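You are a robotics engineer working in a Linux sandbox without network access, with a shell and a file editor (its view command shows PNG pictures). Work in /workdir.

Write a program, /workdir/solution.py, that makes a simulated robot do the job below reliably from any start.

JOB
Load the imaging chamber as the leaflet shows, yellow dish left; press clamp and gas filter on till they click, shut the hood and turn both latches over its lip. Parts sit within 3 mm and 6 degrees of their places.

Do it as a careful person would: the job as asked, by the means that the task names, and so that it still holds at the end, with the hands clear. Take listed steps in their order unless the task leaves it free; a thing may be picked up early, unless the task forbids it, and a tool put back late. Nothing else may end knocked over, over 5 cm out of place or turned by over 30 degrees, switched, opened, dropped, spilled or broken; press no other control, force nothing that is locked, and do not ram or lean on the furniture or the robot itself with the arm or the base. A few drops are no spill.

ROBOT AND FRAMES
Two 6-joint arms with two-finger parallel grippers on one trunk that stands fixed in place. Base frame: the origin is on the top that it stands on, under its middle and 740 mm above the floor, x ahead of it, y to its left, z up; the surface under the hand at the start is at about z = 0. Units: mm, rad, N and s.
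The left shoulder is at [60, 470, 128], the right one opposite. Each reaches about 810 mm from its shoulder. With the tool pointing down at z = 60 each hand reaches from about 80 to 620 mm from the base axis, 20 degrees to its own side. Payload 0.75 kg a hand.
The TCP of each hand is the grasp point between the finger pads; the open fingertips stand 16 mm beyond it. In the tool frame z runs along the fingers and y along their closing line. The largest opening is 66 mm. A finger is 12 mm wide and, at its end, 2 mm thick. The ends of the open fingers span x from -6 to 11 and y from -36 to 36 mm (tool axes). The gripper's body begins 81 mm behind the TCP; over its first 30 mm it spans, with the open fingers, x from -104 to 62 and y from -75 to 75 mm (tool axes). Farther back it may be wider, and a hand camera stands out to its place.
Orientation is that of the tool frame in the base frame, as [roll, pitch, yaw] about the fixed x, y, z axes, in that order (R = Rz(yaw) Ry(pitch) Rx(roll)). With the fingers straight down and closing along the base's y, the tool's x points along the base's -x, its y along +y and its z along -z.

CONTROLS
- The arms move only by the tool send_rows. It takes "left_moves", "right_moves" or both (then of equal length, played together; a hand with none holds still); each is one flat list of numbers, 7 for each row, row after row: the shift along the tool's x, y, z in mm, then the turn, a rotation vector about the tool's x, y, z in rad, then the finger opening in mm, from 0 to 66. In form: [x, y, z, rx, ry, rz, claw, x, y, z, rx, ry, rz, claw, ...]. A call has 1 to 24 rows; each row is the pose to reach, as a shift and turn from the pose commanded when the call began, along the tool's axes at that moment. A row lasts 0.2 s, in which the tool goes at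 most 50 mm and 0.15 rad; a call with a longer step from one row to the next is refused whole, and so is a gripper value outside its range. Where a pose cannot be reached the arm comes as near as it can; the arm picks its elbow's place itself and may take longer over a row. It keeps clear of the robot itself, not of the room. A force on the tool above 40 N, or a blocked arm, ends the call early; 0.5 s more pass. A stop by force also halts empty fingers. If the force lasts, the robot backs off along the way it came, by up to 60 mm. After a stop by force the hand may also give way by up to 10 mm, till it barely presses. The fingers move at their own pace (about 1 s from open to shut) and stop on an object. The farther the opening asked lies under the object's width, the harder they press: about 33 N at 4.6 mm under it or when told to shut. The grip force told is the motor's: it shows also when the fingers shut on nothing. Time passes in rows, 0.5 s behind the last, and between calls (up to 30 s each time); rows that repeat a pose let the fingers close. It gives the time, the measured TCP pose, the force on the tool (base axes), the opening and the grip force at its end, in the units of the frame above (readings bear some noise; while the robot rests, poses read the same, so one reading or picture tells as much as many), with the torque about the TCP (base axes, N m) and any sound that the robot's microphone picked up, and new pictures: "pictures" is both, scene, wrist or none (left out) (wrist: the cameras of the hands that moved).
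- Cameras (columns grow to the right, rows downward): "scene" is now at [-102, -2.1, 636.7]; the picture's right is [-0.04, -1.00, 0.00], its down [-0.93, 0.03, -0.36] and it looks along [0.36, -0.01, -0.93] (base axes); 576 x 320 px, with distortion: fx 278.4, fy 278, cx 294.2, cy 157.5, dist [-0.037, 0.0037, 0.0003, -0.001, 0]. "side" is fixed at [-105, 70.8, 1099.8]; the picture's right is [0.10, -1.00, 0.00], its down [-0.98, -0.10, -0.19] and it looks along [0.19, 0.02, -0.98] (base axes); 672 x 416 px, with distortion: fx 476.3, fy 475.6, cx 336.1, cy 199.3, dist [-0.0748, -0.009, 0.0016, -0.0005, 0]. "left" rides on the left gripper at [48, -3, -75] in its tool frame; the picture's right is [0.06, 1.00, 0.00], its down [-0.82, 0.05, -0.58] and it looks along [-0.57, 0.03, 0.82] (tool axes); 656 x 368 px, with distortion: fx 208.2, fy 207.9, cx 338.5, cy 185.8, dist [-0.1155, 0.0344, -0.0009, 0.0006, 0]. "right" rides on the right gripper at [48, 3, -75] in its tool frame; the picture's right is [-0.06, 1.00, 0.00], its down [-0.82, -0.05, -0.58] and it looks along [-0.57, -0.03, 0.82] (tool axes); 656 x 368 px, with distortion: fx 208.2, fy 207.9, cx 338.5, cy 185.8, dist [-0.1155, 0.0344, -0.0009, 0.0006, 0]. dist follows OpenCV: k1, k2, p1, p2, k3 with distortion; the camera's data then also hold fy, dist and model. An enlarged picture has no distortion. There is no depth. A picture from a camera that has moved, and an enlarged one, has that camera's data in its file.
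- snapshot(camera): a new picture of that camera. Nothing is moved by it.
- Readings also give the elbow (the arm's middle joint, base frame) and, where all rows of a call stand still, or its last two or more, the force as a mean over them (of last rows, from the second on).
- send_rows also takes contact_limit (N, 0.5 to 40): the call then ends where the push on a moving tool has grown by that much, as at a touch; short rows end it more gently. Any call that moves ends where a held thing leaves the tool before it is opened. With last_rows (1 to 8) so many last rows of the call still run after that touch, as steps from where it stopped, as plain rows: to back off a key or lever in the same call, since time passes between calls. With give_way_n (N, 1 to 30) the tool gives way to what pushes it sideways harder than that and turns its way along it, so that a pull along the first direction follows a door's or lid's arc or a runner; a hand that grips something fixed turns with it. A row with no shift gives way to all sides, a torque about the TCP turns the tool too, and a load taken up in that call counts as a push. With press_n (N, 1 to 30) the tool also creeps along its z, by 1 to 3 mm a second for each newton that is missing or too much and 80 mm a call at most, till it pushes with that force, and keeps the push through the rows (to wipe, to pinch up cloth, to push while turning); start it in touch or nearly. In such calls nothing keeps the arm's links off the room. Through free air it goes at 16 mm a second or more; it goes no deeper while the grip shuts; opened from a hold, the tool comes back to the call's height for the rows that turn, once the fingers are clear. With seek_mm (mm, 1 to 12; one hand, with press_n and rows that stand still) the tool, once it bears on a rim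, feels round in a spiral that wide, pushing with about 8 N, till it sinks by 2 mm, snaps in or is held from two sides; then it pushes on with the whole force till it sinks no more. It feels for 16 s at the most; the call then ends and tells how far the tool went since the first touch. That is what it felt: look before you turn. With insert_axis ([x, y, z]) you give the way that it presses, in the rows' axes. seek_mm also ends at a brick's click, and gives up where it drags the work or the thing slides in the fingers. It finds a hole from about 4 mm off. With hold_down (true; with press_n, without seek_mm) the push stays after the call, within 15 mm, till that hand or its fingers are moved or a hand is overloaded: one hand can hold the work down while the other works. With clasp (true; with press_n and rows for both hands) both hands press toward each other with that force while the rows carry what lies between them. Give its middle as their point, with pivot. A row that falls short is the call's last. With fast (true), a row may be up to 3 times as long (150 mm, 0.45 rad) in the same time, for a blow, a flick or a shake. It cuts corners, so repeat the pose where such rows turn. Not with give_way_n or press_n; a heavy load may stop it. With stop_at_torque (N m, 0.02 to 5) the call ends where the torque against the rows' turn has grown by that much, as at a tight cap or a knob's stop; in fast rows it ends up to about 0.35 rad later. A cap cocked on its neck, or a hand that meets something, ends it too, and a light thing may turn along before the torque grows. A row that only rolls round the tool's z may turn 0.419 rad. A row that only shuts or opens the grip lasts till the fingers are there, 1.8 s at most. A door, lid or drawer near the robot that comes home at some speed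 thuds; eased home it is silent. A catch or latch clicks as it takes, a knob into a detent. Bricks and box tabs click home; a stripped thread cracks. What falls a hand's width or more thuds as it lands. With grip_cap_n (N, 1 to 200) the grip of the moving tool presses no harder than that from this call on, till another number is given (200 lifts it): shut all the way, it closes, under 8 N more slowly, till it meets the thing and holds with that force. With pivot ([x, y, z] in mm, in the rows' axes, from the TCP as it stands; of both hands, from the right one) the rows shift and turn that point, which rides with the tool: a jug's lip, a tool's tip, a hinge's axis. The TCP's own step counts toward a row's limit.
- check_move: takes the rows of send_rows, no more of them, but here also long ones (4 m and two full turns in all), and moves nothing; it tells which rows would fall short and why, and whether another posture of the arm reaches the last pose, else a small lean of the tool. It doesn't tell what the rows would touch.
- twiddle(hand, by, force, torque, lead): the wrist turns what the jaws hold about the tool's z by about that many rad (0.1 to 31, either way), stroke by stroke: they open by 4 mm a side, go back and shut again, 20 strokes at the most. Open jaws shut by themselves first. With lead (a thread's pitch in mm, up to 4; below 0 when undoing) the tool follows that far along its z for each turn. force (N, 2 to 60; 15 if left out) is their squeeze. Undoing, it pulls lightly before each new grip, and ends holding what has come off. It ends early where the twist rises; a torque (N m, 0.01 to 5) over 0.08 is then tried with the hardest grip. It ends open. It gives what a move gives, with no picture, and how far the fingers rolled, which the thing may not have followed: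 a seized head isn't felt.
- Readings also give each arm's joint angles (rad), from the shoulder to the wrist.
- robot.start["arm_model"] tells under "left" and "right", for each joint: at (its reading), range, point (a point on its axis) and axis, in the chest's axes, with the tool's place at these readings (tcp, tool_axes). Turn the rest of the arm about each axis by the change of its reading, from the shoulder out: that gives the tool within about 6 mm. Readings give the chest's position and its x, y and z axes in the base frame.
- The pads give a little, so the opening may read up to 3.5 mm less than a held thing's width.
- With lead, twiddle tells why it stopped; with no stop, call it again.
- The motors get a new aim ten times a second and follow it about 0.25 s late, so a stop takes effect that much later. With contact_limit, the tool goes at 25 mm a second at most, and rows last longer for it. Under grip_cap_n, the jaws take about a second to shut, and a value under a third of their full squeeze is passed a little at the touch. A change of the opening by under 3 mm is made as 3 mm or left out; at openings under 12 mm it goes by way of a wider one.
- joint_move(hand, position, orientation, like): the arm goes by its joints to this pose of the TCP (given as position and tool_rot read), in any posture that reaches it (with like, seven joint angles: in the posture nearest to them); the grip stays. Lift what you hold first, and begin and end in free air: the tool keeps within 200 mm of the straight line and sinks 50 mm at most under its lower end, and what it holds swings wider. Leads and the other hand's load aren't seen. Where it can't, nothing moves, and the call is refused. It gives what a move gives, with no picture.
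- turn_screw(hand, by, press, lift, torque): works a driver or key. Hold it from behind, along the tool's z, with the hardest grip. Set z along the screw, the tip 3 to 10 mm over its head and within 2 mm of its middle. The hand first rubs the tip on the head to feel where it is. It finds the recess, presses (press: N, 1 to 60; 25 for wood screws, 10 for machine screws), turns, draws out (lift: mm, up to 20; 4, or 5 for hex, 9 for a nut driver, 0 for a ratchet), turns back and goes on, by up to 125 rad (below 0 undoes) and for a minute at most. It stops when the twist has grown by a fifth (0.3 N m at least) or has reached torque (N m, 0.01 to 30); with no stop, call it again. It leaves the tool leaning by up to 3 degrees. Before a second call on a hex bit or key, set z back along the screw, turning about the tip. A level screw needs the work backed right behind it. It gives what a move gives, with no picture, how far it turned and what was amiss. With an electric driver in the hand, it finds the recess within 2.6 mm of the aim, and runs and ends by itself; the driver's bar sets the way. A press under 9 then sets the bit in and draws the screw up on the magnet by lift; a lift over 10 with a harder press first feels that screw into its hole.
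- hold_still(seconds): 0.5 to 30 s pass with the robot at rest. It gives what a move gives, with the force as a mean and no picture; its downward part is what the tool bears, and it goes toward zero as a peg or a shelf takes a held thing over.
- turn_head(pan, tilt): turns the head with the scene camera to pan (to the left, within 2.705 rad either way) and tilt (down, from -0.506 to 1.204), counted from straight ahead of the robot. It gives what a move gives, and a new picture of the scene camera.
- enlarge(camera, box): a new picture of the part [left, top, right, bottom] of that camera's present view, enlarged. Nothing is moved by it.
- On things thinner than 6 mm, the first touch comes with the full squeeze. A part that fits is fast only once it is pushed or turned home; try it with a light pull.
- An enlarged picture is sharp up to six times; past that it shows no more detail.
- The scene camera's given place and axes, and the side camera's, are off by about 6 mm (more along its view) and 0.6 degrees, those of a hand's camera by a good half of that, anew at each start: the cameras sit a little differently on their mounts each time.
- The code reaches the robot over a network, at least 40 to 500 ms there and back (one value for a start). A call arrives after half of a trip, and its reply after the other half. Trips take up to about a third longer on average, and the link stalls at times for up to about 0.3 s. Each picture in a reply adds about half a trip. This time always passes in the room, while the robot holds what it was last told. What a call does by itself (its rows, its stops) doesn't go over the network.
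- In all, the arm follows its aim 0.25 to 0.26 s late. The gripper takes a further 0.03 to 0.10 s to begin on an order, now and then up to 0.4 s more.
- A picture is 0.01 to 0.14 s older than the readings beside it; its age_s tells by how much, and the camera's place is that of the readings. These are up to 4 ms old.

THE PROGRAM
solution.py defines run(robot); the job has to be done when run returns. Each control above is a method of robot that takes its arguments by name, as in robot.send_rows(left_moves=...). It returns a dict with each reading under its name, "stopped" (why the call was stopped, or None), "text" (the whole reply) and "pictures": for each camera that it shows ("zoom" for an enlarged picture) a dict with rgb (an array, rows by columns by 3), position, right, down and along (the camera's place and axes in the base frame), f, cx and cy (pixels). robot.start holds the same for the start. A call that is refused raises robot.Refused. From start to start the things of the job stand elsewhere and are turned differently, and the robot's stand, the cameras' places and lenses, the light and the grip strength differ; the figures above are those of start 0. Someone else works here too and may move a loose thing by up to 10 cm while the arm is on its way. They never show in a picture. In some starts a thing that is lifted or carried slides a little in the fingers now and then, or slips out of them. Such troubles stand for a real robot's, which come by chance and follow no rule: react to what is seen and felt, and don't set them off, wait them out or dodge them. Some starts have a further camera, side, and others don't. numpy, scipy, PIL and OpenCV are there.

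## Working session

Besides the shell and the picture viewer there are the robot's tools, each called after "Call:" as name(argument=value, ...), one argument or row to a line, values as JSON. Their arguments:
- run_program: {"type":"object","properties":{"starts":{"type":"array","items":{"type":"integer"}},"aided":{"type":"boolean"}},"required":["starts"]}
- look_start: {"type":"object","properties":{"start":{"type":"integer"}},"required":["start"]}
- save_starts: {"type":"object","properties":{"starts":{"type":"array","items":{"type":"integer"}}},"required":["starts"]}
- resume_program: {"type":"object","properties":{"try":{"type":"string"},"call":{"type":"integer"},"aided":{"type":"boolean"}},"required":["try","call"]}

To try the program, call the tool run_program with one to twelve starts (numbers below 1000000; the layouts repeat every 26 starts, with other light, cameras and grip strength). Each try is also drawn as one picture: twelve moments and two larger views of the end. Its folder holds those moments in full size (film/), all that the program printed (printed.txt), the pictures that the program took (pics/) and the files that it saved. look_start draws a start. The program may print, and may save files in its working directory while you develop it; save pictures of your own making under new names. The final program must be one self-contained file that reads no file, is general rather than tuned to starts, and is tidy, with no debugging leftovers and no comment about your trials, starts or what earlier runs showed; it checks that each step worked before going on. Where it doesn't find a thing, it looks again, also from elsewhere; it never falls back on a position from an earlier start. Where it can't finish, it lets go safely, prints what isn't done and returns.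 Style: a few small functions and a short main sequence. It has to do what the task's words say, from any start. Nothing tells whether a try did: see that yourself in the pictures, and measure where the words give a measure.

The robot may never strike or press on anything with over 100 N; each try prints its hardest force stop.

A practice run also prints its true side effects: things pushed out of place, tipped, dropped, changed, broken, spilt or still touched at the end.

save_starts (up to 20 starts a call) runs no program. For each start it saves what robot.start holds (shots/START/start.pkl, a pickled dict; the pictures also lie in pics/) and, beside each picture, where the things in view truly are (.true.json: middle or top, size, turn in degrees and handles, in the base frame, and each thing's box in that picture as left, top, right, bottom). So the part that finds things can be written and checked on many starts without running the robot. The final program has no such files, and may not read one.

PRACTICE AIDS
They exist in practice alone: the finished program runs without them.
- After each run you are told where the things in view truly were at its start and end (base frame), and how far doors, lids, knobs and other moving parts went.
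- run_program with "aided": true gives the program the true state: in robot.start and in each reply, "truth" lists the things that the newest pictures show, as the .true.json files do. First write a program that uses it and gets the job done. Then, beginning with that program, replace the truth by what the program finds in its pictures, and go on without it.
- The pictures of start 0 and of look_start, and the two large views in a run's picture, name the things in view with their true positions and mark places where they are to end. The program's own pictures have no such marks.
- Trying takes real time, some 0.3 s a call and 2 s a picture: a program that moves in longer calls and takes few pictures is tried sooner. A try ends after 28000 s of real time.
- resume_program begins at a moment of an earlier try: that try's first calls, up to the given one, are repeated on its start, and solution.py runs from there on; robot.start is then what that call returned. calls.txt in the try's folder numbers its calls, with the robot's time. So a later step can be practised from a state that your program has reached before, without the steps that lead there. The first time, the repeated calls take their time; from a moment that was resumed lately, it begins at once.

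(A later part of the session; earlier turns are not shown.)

```bash
cd /workdir/dev; ls; wc -l s*.py z*.py; cat b.sh; cat s1_poses.py s2_solids.py
```

```text
a1.pkl
a1.py
a2.py
b.sh
ba.py
ba2.py
base.py
build.sh
c1.py
c2.pkl
c2.py
c3.py
d1.py
d2.py
d3.py
d4.py
e1.py
e2.py
e3.py
e4.py
e5.py
f1.py
f2.py
f3.py
f4.pkl
f4.py
f5.pkl
f5.py
h0.py
j1.py
j2.py
log.txt
m1.py
mont.py
old
p1_geom.py
p2_vision.py
s1_poses.py
s2_solids.py
s3_vision.py
s4_cell.py
s5_hand.py
s6_steps.py
st.py
t1.py
t2.py
t3.py
t4.py
t5.py
t6.py
t7.py
t8.py
t9.py
tools.py
vt.py
z0.py
z1.py
ze.py
zs.py
   87 s1_poses.py
  134 s2_solids.py
  159 s3_vision.py
  155 s4_cell.py
  230 s5_hand.py
  237 s6_steps.py
   27 st.py
   23 z0.py
   33 z1.py
   19 ze.py
   15 zs.py
 1119 total
#!/bin/bash
cd /workdir/dev; cat s[1-8]_*.py z0.py z1.py "$@" > ../solution.py; python3 -c "exec(open('../solution.py').read())"
"""Loads the live-cell imaging chamber as its leaflet shows, shuts the hood and latches it.

Things are modelled as convex solids whose outlines are fitted to the pictures: the head camera
finds them, and the hand cameras measure hand, part and seat. Units are mm, rad and N. Poses are
4 x 4 matrices in a level frame that is the base frame as nearly as the head camera can tell.
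"""
from copy import copy
from dataclasses import dataclass
from functools import cache
from itertools import product

import cv2
import numpy as np
from scipy.spatial import ConvexHull
from scipy.spatial.transform import Rotation

PI = np.pi


class Trouble(Exception):
    """A step did not work."""


# ------------------------------------------------------------------ poses

def frame(at=(0, 0, 0), turn=(0, 0, 0)):
    """The pose with this place and this rotation vector."""
    pose = np.eye(4)
    pose[:3, :3] = cv2.Rodrigues(np.array(turn, float))[0]
    pose[:3, 3] = at
    return pose


def shift(x=0.0, y=0.0, z=0.0):
    return frame(at=(x, y, z))


def spin(x=0.0, y=0.0, z=0.0):
    return frame(turn=(x, y, z))


def inv(matrix):
    return np.linalg.inv(matrix)


def apply(pose, points):
    return np.asarray(points, float) @ pose[:3, :3].T + pose[:3, 3]


def nudge(pose, twist):
    """The pose shifted by twist[:3] and turned about its own origin by twist[3:], in outer axes."""
    moved = frame(turn=twist[3:]) @ pose
    moved[:3, 3] = pose[:3, 3] + twist[:3]
    return moved


def twist_to(pose, goal):
    """The twist that nudges pose to goal."""
    turn = Rotation.from_matrix(goal[:3, :3] @ pose[:3, :3].T).as_rotvec()
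    return np.r_[goal[:3, 3] - pose[:3, 3], turn]


def between(start, goal, step):
    """Evenly spaced poses after start up to goal, at most step mm and step / 250 rad apart."""
    twist = twist_to(start, goal)
    count = int(max(np.linalg.norm(twist[:3]), 250 * np.linalg.norm(twist[3:])) / step) + 1
    return [nudge(start, twist * n / count) for n in range(1, count + 1)]


def yaw_of(pose):
    return np.arctan2(pose[1, 0], pose[0, 0])


def level(pose, z):
    """The upright pose at height z with the same x, y and yaw."""
    return shift(*pose[:2, 3], z) @ spin(z=yaw_of(pose))


def wrap(angle, period):
    return (angle + period / 2) % period - period / 2


def doubt(across, up, tilt, yaw):
    """The covariance of a twist with these standard deviations."""
    return np.diag(np.square([across, across, up, tilt, tilt, yaw]))


# ------------------------------------------------------------------ solids

class Solid:
    """A convex body. Its tone is a weighting of R, G and B that is higher on it than beside it.

    A solid without a tone only stands in the way; a flat one is only a mark on another.
    """

    def __init__(self, corners, tone=None, flat=False, spacing=3.0):
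        self.corners, self.tone, self.flat = np.array(corners, float), tone, flat
        hull, edges = ConvexHull(self.corners), []
        for i, k in product(range(len(hull.simplices)), range(3)):
            one, other = hull.equations[i, :3], hull.equations[hull.neighbors[i, k], :3]
            a, b = self.corners[np.delete(hull.simplices[i], k)]
            length = np.linalg.norm(b - a)
            if i < hull.neighbors[i, k] and one @ other < 0.9999 and length > 0.5:
                count = max(1, round(length / spacing))
                edges += [(a + (b - a) * (n + 0.5) / count, (b - a) / length, one, other) for n in range(count)]
        self.faces, self.edges = np.unique(hull.equations.round(6), axis=0), np.array(edges)
        self.points = np.r_[self.corners, self.edges[::max(1, round(6 / spacing)), 0]]

    def moved(self, pose):
        twin = copy(self)
        twin.corners, twin.points = apply(pose, self.corners), apply(pose, self.points)
        twin.faces, twin.edges = self.faces @ inv(pose), self.edges @ pose[:3, :3].T
        twin.edges[:, 0] += pose[:3, 3]
        return twin

    def outline(self, eye):
        """Rows of: a point on the outline as seen from eye, the edge's way there, the way outward."""
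        point, along, one, other = self.edges.transpose(1, 0, 2)
        rim = (((eye - point) * one).sum(1) > 0) != (((eye - point) * other).sum(1) > 0)
        return np.c_[point, along, one + other][rim]

    def covers(self, eye, points, margin=0.0):
        """Which of the points lie behind this body."""
        height = self.faces[:, :3] @ eye + self.faces[:, 3] - margin
        rate = (points - eye) @ self.faces[:, :3].T
        cross = -height / np.where(np.abs(rate) < 1e-9, 1e-9, rate)
        enter = np.where(rate < 0, cross, 0).max(1)
        leave = np.where(rate >= 0, cross, 1).min(1).clip(max=1)
        return (leave - enter) * np.linalg.norm(points - eye, axis=1) > 0.3

    def distance(self, points):
        """How far the nearest of the points is, at least, outside this body."""
        return (self.faces[:, :3] @ points.T + self.faces[:, 3:]).max(0).min()


def prism(plan, z, tone=None, spacing=3.0):
    """A solid with this plan between two heights, or a flat mark at one height."""
    flat = np.isscalar(z)
    return Solid([(*point, c) for point in plan for c in ((z, z + 0.05) if flat else z)], tone, flat, spacing)


def box(x, y, z, tone=None, spacing=3.0):
    return prism(list(product(x, y)), z, tone, spacing)


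def disc(radius, z, tone=None, at=(0, 0)):
    angles = np.linspace(0, 2 * PI, 16 if tone is None else 32, endpoint=False)
    return prism(at + 1.003 * radius * np.c_[np.cos(angles), np.sin(angles)], z, tone, 3.0 if tone else 10.0)


def moved(solids, pose):
    return [solid.moved(pose) for solid in solids]


def both(size):
    return -size, size


def against(tone):
    return tuple(-weight for weight in tone)


# ------------------------------------------------------------------ shapes of the job's things

BRIGHT, DARK, ANY = (.33, .33, .33), (-.33, -.33, -.33), (0, 0, 0)
RED, GREEN, BLUE = (.7, -.7, 0), (-.7, .7, 0), (-.7, 0, .7)
YELLOW, ORANGE, CREAM = (.2, .5, -.7), (.7, 0, -.7), (.9, .1, -.5)

CHAMBER = [box((-97, 74.8), (-126.8, 98.9), 8, ANY, 6), box((-96, 74), (-126, 98), (0, 7.5), spacing=10),
           box(both(59.8), both(84.85), (8, 23.9), DARK), box((57, 75), both(70), (7, 28), spacing=10),
           box((-83, -69.2), (27.1, 40.9), 8, YELLOW), box((-83, -69.2), (-40.9, -27.1), 8, RED),
           disc(8.5, (8, 25.9), GREEN, (0, -110)), disc(3.5, (26, 35.5), at=(0, -110))]
LATCH = [box(both(2.9), both(13.3), (33.4, 48), ORANGE), disc(8, (8.5, 33))]
HOOD = [box((-122.7, -3.2), both(84.8), (0.8, 33.7), DARK, 6), box((-130, -123), both(71), (0, 4)),
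        box((-144.7, -123), both(15.1), (18.9, 30.6), BLUE)]
HINGE, HOOD_OPEN, HANDLE = shift(63, 0, 24), np.radians(105), (-137.5, 0, 24.7)
LEAFLET = [Solid([(x + thick, y, z) for x, z in ((-96, 1), (50, 260)) for y in both(210) for thick in (0, .1)],
                 CREAM, flat=True, spacing=12),
           Solid([(x, y, z) for x, z in ((-94, 0), (52, 259), (96, 0)) for y in both(209)], spacing=15)]

TROUGH = [box(both(70), both(12.1), 19, BRIGHT), box(both(67.2), both(9.3), 19, ANY),
          box(both(69.9), both(12), (0, 18.9))]
CARRIER = [box(both(70), both(29.9), 7, BLUE), box(both(69.9), both(29.8), (0, 6.9), spacing=6),
           disc(19.2, 7, DARK, (34.1, 0)), disc(19.2, 7, DARK, (-34.1, 0)),
           disc(8, 21.5, against(BLUE)), disc(7.9, (7, 21.4)), disc(6, 32.5, against(BLUE)), disc(5.9, (21.5, 32.4))]
DISH = [disc(17.5, 14, ORANGE), disc(15.25, 14, against(ORANGE)), disc(17.6, (1.4, 7.2), ORANGE), disc(15, (7.2, 13.9))]
COVER = [disc(20.5, (0, 9), ANY), disc(20.5, 9, BRIGHT), disc(12.95, 9, DARK)]
CLAMP_PLAN = [(a * x, b * y) for x, y in ((57.2, 0), (56.2, 8), (51.2, 16.9), (42.1, 21.9))
              for a, b in product(both(1), both(1))]
CLAMP = [prism(CLAMP_PLAN, 2.7, RED), prism(CLAMP_PLAN, (0, 2.6), spacing=6),
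         disc(13.6, 2.7, against(RED), (34, 0)), disc(13.6, 2.7, against(RED), (-34, 0)),
         disc(11.2, (2.7, 16.4)), disc(11.3, 16.5, ANY), disc(6.35, 16.5, DARK)]
FILTER = [disc(15.25, 13.3, GREEN), disc(15.1, 21, BRIGHT), disc(15.2, (13.4, 20.9)),
          disc(5.5, (0, 13.3)), disc(3, (21, 32))]
PEG = [disc(21.7, (0, 8))]


# ------------------------------------------------------------------ shapes of the robot

MAST = [disc(51, (0, 45)), disc(42, (45, 100)),
        Solid([(x + a, b, z) for x, z in ((-3, 100), (-125, 450)) for a, b, _ in disc(19, 0).corners], spacing=15)]
BASES = [disc(radius, z, at=(60, y)) for y in both(470) for radius, z in ((108, (0, 12)), (70, (12, 150)))]
TIPS = shift(2.6, 0, 16)                                  # the middle of the fingertips, in the tool frame
DOWN = spin(y=PI)
FINGER = np.array([(-2.3, -.1, 15.9), (7.55, -.1, 16.05), (7.5, 1.45, 16.2), (-2.3, 1.45, 15.9),
                   (-19.06, 4.57, -30), (14.7, 17.7, -20), (15.5, 0, -20), (-17, 17.7, -30)])
FINGER_BULK = np.array([(x, y, z) for x, z, thick in ((-2.5, 16, 2), (7.7, 16, 2), (-21, -35, 25), (26, -35, 25),
                                                      (-21, -81, 28), (30, -81, 28)) for y in (0, thick)])
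GRIPPER = [box(both(27), both(75), (-111, -81), spacing=10), box((30, 68), both(22), (-111, -68), spacing=10),
           box((-104, -27), both(20), (-150, -96), spacing=15), box(both(35), both(40), (-230, -111), spacing=20)]


def fingers(shape, opening, tone=None, spacing=1.5):
    return [Solid((shape + (0, opening / 2, 0)) * (1, side, 1), tone, spacing=spacing) for side in both(1)]


@cache
def hand_solids(opening):
    return fingers(FINGER_BULK, opening, spacing=6) + GRIPPER
```

```bash
cd /workdir/dev; cat s3_vision.py s4_cell.py
```

```text
# ------------------------------------------------------------------ pictures

class View:
    """A picture and the pose of its camera."""

    def __init__(self, picture):
        self.rgb = np.asarray(picture["rgb"], np.float32)
        self.focal = np.array([picture["f"], picture.get("fy", picture["f"])])
        self.centre = np.array([picture["cx"], picture["cy"]]) - 0.5
        self.dist = picture.get("dist", np.zeros(5))
        self.pose = shift(*picture["position"])
        self.pose[:3, :3] = Rotation.from_matrix(np.c_[picture["right"], picture["down"], picture["along"]]).as_matrix()
        self.blockers = []                                # solids that may stand in the way

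    def project(self, points):
        local = apply(inv(self.pose), np.atleast_2d(points))
        x, y = (local[:, :2] / local[:, 2:].clip(min=1e-3)).T
        k1, k2, p1, p2, k3 = self.dist
        r2 = (x * x + y * y).clip(max=1.4 * np.square(self.centre / self.focal).sum())
        gain = 1 + r2 * (k1 + r2 * (k2 + r2 * k3))
        bent = np.c_[x * gain + 2 * p1 * x * y + p2 * (r2 + 2 * x * x),
                     y * gain + 2 * p2 * x * y + p1 * (r2 + 2 * y * y)]
        return (bent * self.focal + self.centre).clip(-1e4, 1e4)

    def inside(self, pixels):
        return ((pixels > 3) & (pixels < np.array(self.rgb.shape[1::-1]) - 4)).all(-1)

    def colours(self, pixels):
        return cv2.remap(self.rgb, np.float32(pixels), None, cv2.INTER_LINEAR, borderMode=cv2.BORDER_REPLICATE)

    def shows(self, points):
        shown = self.inside(self.project(points))
        for solid in self.blockers:
            if not solid.flat:
                shown[shown] = ~solid.covers(self.pose[:3, 3], points[shown], 1.0)
        return shown


def rims(solids, eye):
    """The outline rows of the solids that they do not hide from eye themselves, each with its tone."""
    rows = [np.c_[rim, np.tile((*solid.tone, n), (len(rim), 1))]
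            for n, solid in enumerate(solids) if solid.tone for rim in [solid.outline(eye)]]
    rows = np.vstack(rows)
    for n, solid in enumerate(solids):
        if not solid.flat:
            rows = rows[(rows[:, 12] == n) | ~solid.covers(eye, rows[:, :3])]
    return rows[:, :12]


def outline(view, solids, pose):
    """The visible outline: its pixels, outward normals, outward motion per twist, and tones."""
    rows = rims(solids, apply(inv(pose), view.pose[:3, 3]))
    rows = rows[view.shows(apply(pose, rows[:, :3]))]
    points, along, out = apply(pose, rows[:, :3]), rows[:, 3:6] @ pose[:3, :3].T, rows[:, 6:9] @ pose[:3, :3].T
    pixels = view.project(points)
    slope = np.stack([view.project(points + 0.01 * axis) - pixels for axis in np.eye(3)], -1) * 100
    tangent = np.einsum("nij,nj->ni", slope, along)
    normal = tangent[:, ::-1] * (1, -1) / np.linalg.norm(tangent, axis=1, keepdims=True).clip(min=1e-9)
    pull = np.einsum("ni,nij->nj", normal, slope)
    side = np.sign((pull * out).sum(1, keepdims=True))
    return pixels, normal * side, np.c_[pull, np.cross(points - pose[:3, 3], pull)] * side, rows[:, 9:]


def contrast(view, pixels, normal, tones, step, reach):
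    """The drop in tone across the outline, at -reach..reach steps along each normal."""
    across = (np.arange(-reach - 1, reach + 2) * np.reshape(step, (-1, 1)))[..., None] * normal[:, None]
    aside = (normal[:, ::-1] * (1, -1))[:, None]
    strip = sum(view.colours(pixels[:, None] + across + k * aside) for k in (-1, 0, 1)) / 3
    drop = strip[:, :-2] - strip[:, 2:]
    return np.where(tones.any(1, keepdims=True), np.einsum("nkc,nc->nk", drop, tones), np.abs(drop).mean(-1))


def nearest_edges(view, pixels, normal, tones, slack):
    """How far out the picture's edge lies from each outline pixel, and how much that counts."""
    drop, offsets = contrast(view, pixels, normal, tones, 0.75, 7), 0.75 * np.arange(-6, 7)
    peaks = drop[:, 1:-1].clip(min=0) * (drop[:, 1:-1] >= drop[:, :-2]) * (drop[:, 1:-1] > drop[:, 2:])
    best = (np.sqrt(peaks) * np.exp(-(offsets / slack) ** 2 / 6)).argmax(1)
    before, at, after = (drop[np.arange(len(drop)), best + k] for k in range(3))
    gap = offsets[best] + 0.75 * (0.5 * (after - before) / (2 * at - before - after).clip(min=1e-3)).clip(-1, 1)
    return gap, np.tanh((at - 3).clip(min=0) / 8) / (1 + (gap / slack) ** 2) ** 2


def fit_once(view, solids, guess, covariance, rng):
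    """Tries random twists on ever finer scales, then polishes on the nearest edges."""
    prior, pose, width = inv(covariance), guess, None
    while width is None or width > 1.3:
        pixels, normal, motion, tones = outline(view, solids, pose)
        if len(pixels) < 12:
            return guess, 0.0, 0 * prior
        gram = motion.T @ motion / len(motion)
        width = np.sqrt(np.trace(gram @ covariance)) if width is None else 0.6 * width
        spread = 1.5 * inv(prior + gram / width ** 2)
        trials = np.r_[np.zeros((1, 6)), rng.standard_normal((1500, 6)) @ np.linalg.cholesky(spread).T]
        step = (np.sqrt(((motion @ spread) * motion).sum(1, keepdims=True)) / 4).clip(min=0.7)
        strength = np.tanh(contrast(view, pixels, normal, tones, step, 14).clip(min=0) / 25)
        cells = np.rint(motion @ trials.T / step).clip(-14, 14).astype(int) + 14
        away = trials + twist_to(guess, pose)
        score = np.take_along_axis(strength, cells, 1).mean(0) - 0.004 * ((away @ prior) * away).sum(1)
        pose = nudge(pose, trials[np.argsort(-score)[:4]].mean(0))
    for slack in (2.0, 1.4, 1.0, 0.8, 0.8):
        pixels, normal, motion, tones = outline(view, solids, pose)
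        if len(pixels) < 12:
            return guess, 0.0, 0 * prior
        gap, weight = nearest_edges(view, pixels, normal, tones, slack)
        information = motion.T @ (motion * weight[:, None])
        pull = motion.T @ (weight * gap) - prior @ twist_to(guess, pose)
        pose = nudge(pose, np.linalg.solve(prior + information, pull))
    found = normal[weight > 0.15]
    return pose, np.linalg.eigvals(inv(normal.T @ normal + np.eye(2) / 2) @ found.T @ found).real.min(), information


def fit(view, solids, guess, covariance, tries=3):
    """The pose near guess at which the solids best match the view, the share of their outline that
    is found there (in its worst direction), and the information that the view gives about that pose."""
    return max((fit_once(view, solids, guess, covariance, np.random.default_rng(n)) for n in range(tries)),
               key=lambda result: result[1])


def search(view, solids, period, area, z=0.0, count=4):
    """The count upright poses at height z, in area (x from, to, y from, to), that match best."""
    cell = max(1.0, max(np.hypot(*solid.corners[:, :2].T).max() for solid in solids) / 70)
    stride, pad, yaws = (2, 73, np.arange(-period / 2, period / 2, PI / 90)) if period else (1, 25, [0.0])
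    xs, ys = (np.arange(low - pad * cell, high + pad * cell, cell) for low, high in (area[:2], area[2:]))
    grid = np.stack(np.meshgrid(xs, ys, indexing="ij"), -1)
    eye = view.pose[:3, 3] - (xs.mean(), ys.mean(), z)

    @cache
    def rectified(height):
        points = np.dstack([grid, np.full(grid.shape[:2], z + height)])
        rays = points[::5, ::5] - view.pose[:3, 3]
        on_table = view.pose[:3, 3] + rays * (1 - view.pose[2, 3]) / rays[..., 2:]
        shown = view.shows(on_table.reshape(-1, 3)).reshape(rays.shape[:2]).repeat(5, 0).repeat(5, 1)
        colours = view.colours(view.project(points.reshape(-1, 3)).reshape(grid.shape))
        return np.where(shown[:len(xs), :len(ys), None], colours, np.nan)

    @cache
    def toned(height, tone):
        return rectified(height) @ np.float32(tone)

    def probe(row, yaw, outward):
        i, j = pad + np.rint(spin(z=yaw)[:2, :2] @ (row[:2] / cell + outward * row[6:8])).astype(int)
        picture = toned(3 * cell * round(row[2] / 3 / cell), tuple(row[9:]))
        return picture[i:i + len(xs) - 2 * pad:stride, j:j + len(ys) - 2 * pad:stride]

    def match(yaw):
        rows = rims(solids, apply(spin(z=-yaw), eye))
        rows = rows[rows[:, 9:].any(1)]
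        return np.nansum([(probe(row, yaw, -1.3) - probe(row, yaw, 1.3)).clip(-20, 20)
                          for row in rows[::1 + len(rows) // 70]], 0)

    scores = np.array([match(yaw) for yaw in yaws])
    best, places, poses = scores.max(0), grid[pad:-pad:stride, pad:-pad:stride], []
    for _ in range(count):
        i, j = np.unravel_index(best.argmax(), best.shape)
        poses.append(shift(*places[i, j], z) @ spin(z=yaws[scores[:, i, j].argmax()]))
        best[np.linalg.norm(places - places[i, j], axis=-1) < 25 * cell] = -np.inf
    return poses


# ------------------------------------------------------------------ the things on the table

TABLE = (-110, 560, -450, 450)                            # where things are looked for: x from, to, y from, to


@dataclass(eq=False)
class Thing:
    name: str
    solids: list
    period: float = 2 * PI                                # the turn after which it looks the same; 0 if round
    rest: float = 0.0                                     # the height at which it waits
    yellow: bool = None                                   # tells the dishes apart
    pose: np.ndarray = None
    fixed: bool = False                                   # it belongs to the chamber, or sits in it

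    def body(self):
        return moved(self.solids, self.pose)


@dataclass(eq=False)
class Part(Thing):
    base: Thing = None                                    # what it is set on
    seat: np.ndarray = None                               # its pose on that base
    entry: float = 0.0                                    # how far over the seat it first meets the base
    width: float = 0.0                                    # its width where it is gripped
    tips: float = 0.0                                     # the height of the fingertips over its bottom
    clicks: bool = False

    def place(self):
        return self.base.pose @ self.seat


def leaflet_parts(chamber):
    """The parts in the leaflet's order."""
    across = spin(z=PI / 2)
    trough = Part("trough", TROUGH, PI, base=chamber, seat=shift(33, 0, 16) @ across, entry=8, width=24, tips=12)
    carrier = Part("carrier", CARRIER, PI, base=chamber, seat=shift(-19, 0, 16) @ across, entry=8, width=16, tips=11)
    dishes = [Part(f"{colour} dish", DISH, 0, yellow=colour == "yellow", base=carrier, seat=shift(x, 0, 3.3),
                   entry=4, width=35, tips=6.5) for colour, x in (("yellow", 34), ("red", -34))]
    covers = [Part(f"cover of the {dish.name}", COVER, 0, base=dish, seat=shift(z=7), entry=7, width=41, tips=2.5)
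              for dish in dishes]
    clamp = Part("clamp", CLAMP, PI, base=carrier, seat=shift(z=21), entry=13, width=22.5, tips=5, clicks=True)
    gas_filter = Part("gas filter", FILTER, 0, rest=8, base=chamber, seat=shift(0, -110, 26), entry=10,
                      width=30.5, tips=10, clicks=True)
    return [trough, carrier, *dishes, *covers, clamp, gas_filter]


def has_yellow_rim(view, pose):
    rim = apply(pose, disc(16.4, 14).corners)
    red, green, blue = np.median(view.colours(view.project(rim)[None])[0], axis=0)
    return green - blue > 0.25 * (red - blue)


class Cell:
    """What is known of the things, and the cameras that look for them."""

    def __init__(self, robot):
        self.robot, self.mounts = robot, {}
        self.chamber = Thing("chamber", CHAMBER, fixed=True)
        self.hood = Thing("hood", HOOD, fixed=True)
        self.latches = [Thing(f"{side} latch", LATCH, PI, fixed=True) for side in ("left", "right")]
        self.leaflet, self.peg = Thing("leaflet", LEAFLET), Thing("peg", PEG)
        self.parts = leaflet_parts(self.chamber)
        self.hands = [Hand(self, side) for side in ("left", "right")]

    def known(self, but=None):
        things = [self.chamber, self.hood, *self.latches, self.leaflet, self.peg, *self.parts]
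        return [thing for thing in things if thing.pose is not None and thing is not but]

    def bodies(self, but=None):
        return MAST + BASES + [solid for thing in self.known(but) for solid in thing.body()]

    def blockers(self, but=None):
        return self.bodies(but) + [solid for hand in self.hands for solid in moved(hand_solids(40), hand.pose())]

    def landmarks(self, but=None):
        """The chamber with all that sits in it, in its own frame."""
        return [solid for thing in self.known(but) if thing.fixed
                for solid in moved(thing.solids, inv(self.chamber.pose) @ thing.pose)]

    def hood_at(self, angle):
        return self.chamber.pose @ HINGE @ spin(y=angle)

    def set_chamber(self, pose):
        self.chamber.pose = pose
        self.hood.pose = self.hood_at(HOOD_OPEN)
        for latch, y in zip(self.latches, (55, -55)):
            latch.pose = pose @ shift(-78, y)

    def picture(self, camera, whole=None, around=None):
        """A view from the head or side camera: all of it, or enlarged around some points."""
        if whole is None:
            view = View(self.robot.snapshot(camera=camera)["pictures"][camera])
        else:
            pixels = whole.project(around)
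            middle, half = (pixels.max(0) + pixels.min(0)) / 2, (np.ptp(pixels, axis=0) / 2 + 6).clip(min=40)
            limits = np.clip([middle - half, middle + half], 0, whole.rgb.shape[1::-1])
            view = View(self.robot.enlarge(camera=camera, box=limits.ravel().tolist())["pictures"]["zoom"])
        view.pose = view.pose @ self.mounts.get(camera, np.eye(4))
        return view

    def close_up(self, camera, whole, solids, pose):
        corners = apply(pose, np.vstack([solid.corners for solid in solids]))
        return self.picture(camera, whole, corners)

    def find_chamber(self):
        """Finds the chamber, and by it the errors of the head and side cameras."""
        for camera in [name for name in ("scene", "side") if name in self.robot.start["pictures"]]:
            whole = self.picture(camera)
            guesses = search(whole, CHAMBER, 2 * PI, (60, 460, -250, 250)) if not self.mounts else [self.chamber.pose]
            for guess in guesses:
                self.set_chamber(guess)
                view = self.close_up(camera, whole, self.landmarks(), guess)
                pose, quality, _ = fit(view, self.landmarks(), guess, doubt(12, 12, .015, .025), tries=6)
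                if quality > 0.55:
                    self.set_chamber(guess if self.mounts else level(pose, 0))
                    self.mounts[camera] = inv(view.pose) @ self.chamber.pose @ inv(pose) @ view.pose
                    break
            if not self.mounts:
                raise Trouble("the chamber is not found")

    def outlooks(self):
        """Ever more views of the table: the camera's name, its whole view, and the view to search."""
        for camera in self.mounts:
            whole = self.picture(camera)
            yield camera, whole, self.picture(camera, whole, box(TABLE[:2], both(400), 0).corners)

    def find(self, thing):
        """Looks for a loose thing all over the table."""
        last, thing.pose = thing.pose, None
        for camera, whole, wide in self.outlooks():
            wide = whole if thing is self.leaflet else wide
            wide.blockers = self.blockers(self.peg)
            for guess in search(wide, thing.solids, thing.period, TABLE, thing.rest, 5):
                view = self.close_up(camera, whole, thing.solids, guess)
                view.blockers = wide.blockers
                pose, quality, _ = fit(view, thing.solids, guess, doubt(4, .7, .004, .04))
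                if quality > 0.55 and thing.yellow in (None, has_yellow_rim(view, pose)):
                    thing.pose = level(pose, thing.rest)
                    return
        raise Trouble(f"the {thing.name} is not found")

    def survey(self):
        """Makes sure where each loose thing is."""
        _, whole, wide = next(self.outlooks())
        for thing in [self.leaflet, *self.parts]:
            if not thing.fixed:
                view = whole if thing is self.leaflet else wide
                view.blockers = self.blockers(thing)
                if thing.pose is None or fit(view, thing.solids, thing.pose, doubt(1.5, .5, .003, .01), 1)[1] < 0.35:
                    self.find(thing)
                if thing.rest:
                    self.peg.pose = level(thing.pose, 0)
```

```bash
cd /workdir/dev; cat s5_hand.py
```

```text
# ------------------------------------------------------------------ arms

UPPER_ARM, ELBOW_BEND, FOREARM, WRIST = 305.9, 0.197, 300.0, 200.0
FRICTION = np.array([1.2, 11, 7, 1, 3, 1.5]) / 1000         # how far each joint trails its command
PARK = (250, 470, 260)


class Arm:
    """The kinematics of one arm."""

    def __init__(self, side):
        self.side, self.sign = side, 1 if side == "left" else -1
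        self.shoulder = np.array([60, 470 * self.sign, 128])
        self.yaw = -self.sign * PI / 2                    # with this yaw its camera looks toward the chamber

    def forward(self, q):
        upper, fore = q[1] + ELBOW_BEND, q[1] + q[2]
        return (shift(*self.shoulder) @ spin(z=q[0]) @ spin(y=upper) @ shift(z=UPPER_ARM) @ spin(y=fore - upper)
                @ shift(z=FOREARM) @ spin(z=q[3]) @ spin(y=q[4]) @ spin(z=q[5]) @ shift(z=WRIST))

    def wrist(self, pose):
        return apply(pose, (0, 0, -WRIST)) - self.shoulder

    def inverse(self, pose):
        x, y, z = self.wrist(pose)
        span, pan, pitch = np.linalg.norm((x, y, z)), np.arctan2(y, x), np.arctan2(np.hypot(x, y), z)
        upper, fore = (pitch + side * np.arccos(np.clip((a * a + span * span - b * b) / (2 * a * span), -1, 1))
                       for side, a, b in ((-1, UPPER_ARM, FOREARM), (1, FOREARM, UPPER_ARM)))
        rest = inv(spin(z=pan) @ spin(y=fore)) @ pose
        return np.array([pan, upper - ELBOW_BEND, fore - upper + ELBOW_BEND, np.arctan2(rest[1, 2], rest[0, 2]),
                         np.arccos(rest[2, 2]), np.arctan2(rest[2, 1], -rest[2, 0])])

    def slack(self, pose):
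        """About how many mm the pose is inside of what the arm reaches well."""
        q = self.inverse(pose)
        return min(598 - np.linalg.norm(self.wrist(pose)), 100 * min(q[4] - 0.4, 2.1 - q[4], 2.9 - abs(q[5])))


class Hand(Arm):
    """An arm that learns its own errors from pictures and moves to true poses."""

    def __init__(self, cell, side):
        super().__init__(side)
        self.cell, self.robot, self.reply = cell, cell.robot, cell.robot.start
        self.error = np.zeros(9)                          # of the six joint readings and of the shoulder's place
        self.doubt = np.diag(np.square([.03] * 6 + [8] * 3))
        self.lead, self.sag = np.zeros(6), np.zeros(6)    # what the joints' commands get added
        self.aim, self.opening = self.read_pose(), 66
        self.mount = inv(self.aim) @ View(self.reply["pictures"][side]).pose
        self.looked_from = self.inverse(self.aim)
        self.clicked = False
        self.load, self.hold = None, None                 # the part in the fingers and its pose in the tool frame

    def reading(self, name):
        return self.reply[f"{self.side}_{name}"]

    def read_pose(self):
        pose = shift(*self.reading("position"))
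        pose[:3, :3] = Rotation.from_euler("xyz", self.reading("tool_rot")).as_matrix()
        return pose

    def pose(self, change=0.0):
        error = self.error + change
        return shift(*error[6:]) @ self.forward(self.inverse(self.read_pose()) + error[:6])

    def joints_for(self, pose):
        """What the joints read when the tool truly has this pose."""
        return self.inverse(shift(*-self.error[6:]) @ pose) - self.error[:6]

    def send(self, aims, **options):
        for first in range(0, len(aims), 24):
            steps = [twist_to(np.eye(4), inv(self.aim) @ aim) for aim in aims[first:first + 24]]
            rows = [float(number) for step in steps for number in (*step, self.opening)]
            self.reply = self.robot.send_rows(**{f"{self.side}_moves": rows}, **options)
            self.aim = aims[first:first + 24][-1]
            self.clicked |= any(sound in self.reply.get("heard", "") for sound in ("click", "snap"))
            if self.reply["stopped"]:
                self.aim, self.lead, self.sag = self.read_pose(), np.zeros(6), np.zeros(6)
                raise Trouble(f"the {self.side} hand was stopped: {self.reply['stopped']}")

    def follow(self, poses, **options):
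        """Moves through true poses, leading each joint by its friction."""
        aims, last = [self.aim], self.inverse(self.read_pose())
        for pose in poses:
            joints = self.joints_for(pose)
            moves = np.abs(joints - last) > 0.0005 + FRICTION / 5
            self.lead = np.where(moves, FRICTION * np.sign(joints - last), self.lead)
            last = np.where(moves, joints, last)
            aims += between(aims[-1], self.forward(joints + self.lead + self.sag), 35)
        self.send(aims[1:] + aims[-1:], **options)

    def go(self, *goals, step=20.0):
        starts = (self.pose(), *goals)
        self.follow([pose for start, goal in zip(starts, goals) for pose in between(start, goal, step)])

    def settle(self, goal, within=0.7):
        """Comes down on goal in free air, again and again, learning how the joints sag."""
        for _ in range(5):
            run_up = shift(z=5) @ goal
            self.follow(between(self.pose(), run_up, 6) + between(run_up, goal, 1.3))
            miss = twist_to(self.pose(), goal)
            self.sag += 0.5 * (self.joints_for(goal) - self.inverse(self.read_pose())).clip(-.03, .03)
            if np.linalg.norm(miss[:2]) < within and np.linalg.norm(miss[2:] * (.5, 40, 40, 70)) < 2 * within:
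                return

    def push(self, height, force):
        """Goes straight down, step by step, to this height, this force or a click."""
        for _ in range(25):
            if self.pose()[2, 3] < height or self.reading("wrist_force")[2] > force or self.clicked:
                break
            self.send([shift(z=-1.5) @ self.aim])

    def wiggle(self):
        """Circles a little with the push kept up, so that a part on a rim slides in."""
        self.send([shift(r * np.cos(a), r * np.sin(a)) @ self.aim
                   for r, a in zip(2.5 * np.sin(np.linspace(0, PI, 20)), np.linspace(0, 5 * PI, 20))])

    def jaws(self, opening, force=200):
        self.opening = float(opening)
        self.send([self.aim], grip_cap_n=force)
        return self.reading("opening")

    # -------------------------------------------------------------- looking

    def aim_view(self, view, but=None):
        """Gives the view its camera's true pose and all that stands in its way."""
        view.pose = self.pose() @ self.mount
        view.blockers = moved(fingers(FINGER_BULK, self.reading("opening"), spacing=20), self.pose())
        if self.load:
            self.load.pose = self.pose() @ self.hold
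        view.blockers += MAST + [solid for thing in self.cell.known(but) if not thing.fixed for solid in thing.body()]

    def snapshot(self):
        self.send([self.aim], pictures="wrist")
        return View(self.reply["pictures"][self.side])

    def find_fingers(self):
        """Measures how the camera sits on the gripper."""
        view = self.snapshot()
        view.pose = self.mount
        shapes = fingers(FINGER, self.reading("opening"), DARK)
        pose, quality, _ = fit(view, shapes, np.eye(4), doubt(3, 3, .006, .006), tries=6)
        if quality < 0.25:
            raise Trouble(f"the {self.side} camera does not show its fingers")
        self.mount = inv(pose) @ self.mount

    def look(self, at=None):
        """Takes a picture, learns the arm's errors from where it shows the chamber, and returns it."""
        view, chamber, joints = self.snapshot(), self.cell.chamber.pose, self.inverse(self.read_pose())
        drift = 0.001 + 0.006 * min(1, np.linalg.norm(joints - self.looked_from))
        self.doubt, self.looked_from = self.doubt + np.diag(np.square([drift] * 6 + [100 * drift] * 3)), joints
        self.aim_view(view)
        tool = self.pose()
        slope = np.array([twist_to(tool, self.pose(1e-4 * change)) * 1e4 for change in np.eye(9)]).T
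        seeming = slope + np.r_[np.cross(slope[3:].T, (chamber - tool)[:3, 3]).T, np.zeros((3, 9))]
        found, quality, information = fit(view, self.cell.landmarks(at), chamber, seeming @ self.doubt @ seeming.T)
        if quality > 0.4:
            gain = self.doubt @ slope.T @ inv(slope @ self.doubt @ slope.T)
            for _ in range(3):
                self.error += gain @ twist_to(self.pose(), chamber @ inv(found) @ tool)
            self.doubt = inv(inv(self.doubt) + seeming.T @ information @ seeming / 4)
        self.aim_view(view, at)
        view.blockers += moved(self.cell.landmarks(at), chamber)
        return view

    def measure(self, thing, covariance, enough=0.45):
        """Looks at a thing near where it is thought to be, and returns its pose."""
        pose, quality, _ = fit(self.look(thing), thing.solids, thing.pose, covariance)
        if quality < enough:
            raise Trouble(f"the {thing.name} is not where it was")
        return pose

    # -------------------------------------------------------------- finding a way

    def gaps(self, pose, others, opening):
        """How far the hand at this pose, with its load, stays from each of the other solids."""
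        own = hand_solids(round(opening)) + (moved(self.load.solids, self.hold) if self.load else [])
        own = [solid for solid in own if not solid.flat]
        points = apply(pose, np.vstack([solid.points for solid in own]))
        gaps = np.array([other.distance(points) for other in others if not other.flat])
        for n, other in enumerate(other for other in others if not other.flat):
            if gaps[n] < 40:
                local = apply(inv(pose), other.points)
                gaps[n] = min(gaps[n], *(solid.distance(local) for solid in own))
        return gaps

    def travel(self, goal, margin=15):
        """Goes to goal, or as little over it as leaves room, on a low and short way."""
        start, others, ways = self.pose(), self.cell.bodies(self.load), []

        def lift(pose):
            return next((z for z in range(0, 260, 15) if self.slack(shift(z=z) @ pose) > 0
                         and self.gaps(shift(z=z) @ pose, others, self.opening).min() > margin), np.inf)

        for aside in ((0, 0), (-70, 0), (70, 0), (0, 130), (0, -130), (-130, 130), (-130, -130), (130, 0)):
            middle = shift(*aside) @ nudge(start, twist_to(start, goal) / 2)
            line = [start, *between(start, middle, 20), *between(middle, goal, 20)]
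            lifts = np.array([lift(pose) for pose in line], float)
            ways.append((len(line) + lifts[1:-1].max() / 5, line, lifts))
            if lifts[1:-1].max() <= 75:
                break
        cost, line, lifts = min(ways, key=lambda way: way[0])
        if not np.isfinite(cost + lifts[-1]):
            raise Trouble(f"the {self.side} hand finds no way")
        lifts[0] = lifts[0] if np.isfinite(lifts[0]) else 0
        lifts[:-1] = np.max([lifts[:-1], lifts[1:], np.r_[0, lifts[:-2]]], axis=0)
        self.go(*(shift(z=z) @ pose for z, pose in zip(lifts, line)), step=30)

    def park_pose(self):
        return shift(*np.multiply(PARK, (1, self.sign, 1))) @ spin(z=self.yaw) @ DOWN

    def rest(self):
        """Stands at the parking place with a command that is known exactly."""
        self.aim = self.park_pose()
        angles = Rotation.from_matrix(self.aim[:3, :3]).as_euler("xyz").tolist()
        self.reply = self.robot.joint_move(hand=self.side, position=self.aim[:3, 3].tolist(), orientation=angles)

    def park(self):
        self.travel(self.park_pose())
        self.rest()

    def wake(self):
        """Goes from the start pose to the parking place, high over all, and measures its camera."""
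        start = self.pose()
        self.opening = 40
        self.go(shift(PARK[0] - start[0, 3], 0, max(0, PARK[2] - start[2, 3])) @ start, self.park_pose(), step=30)
        self.rest()
        self.find_fingers()
```

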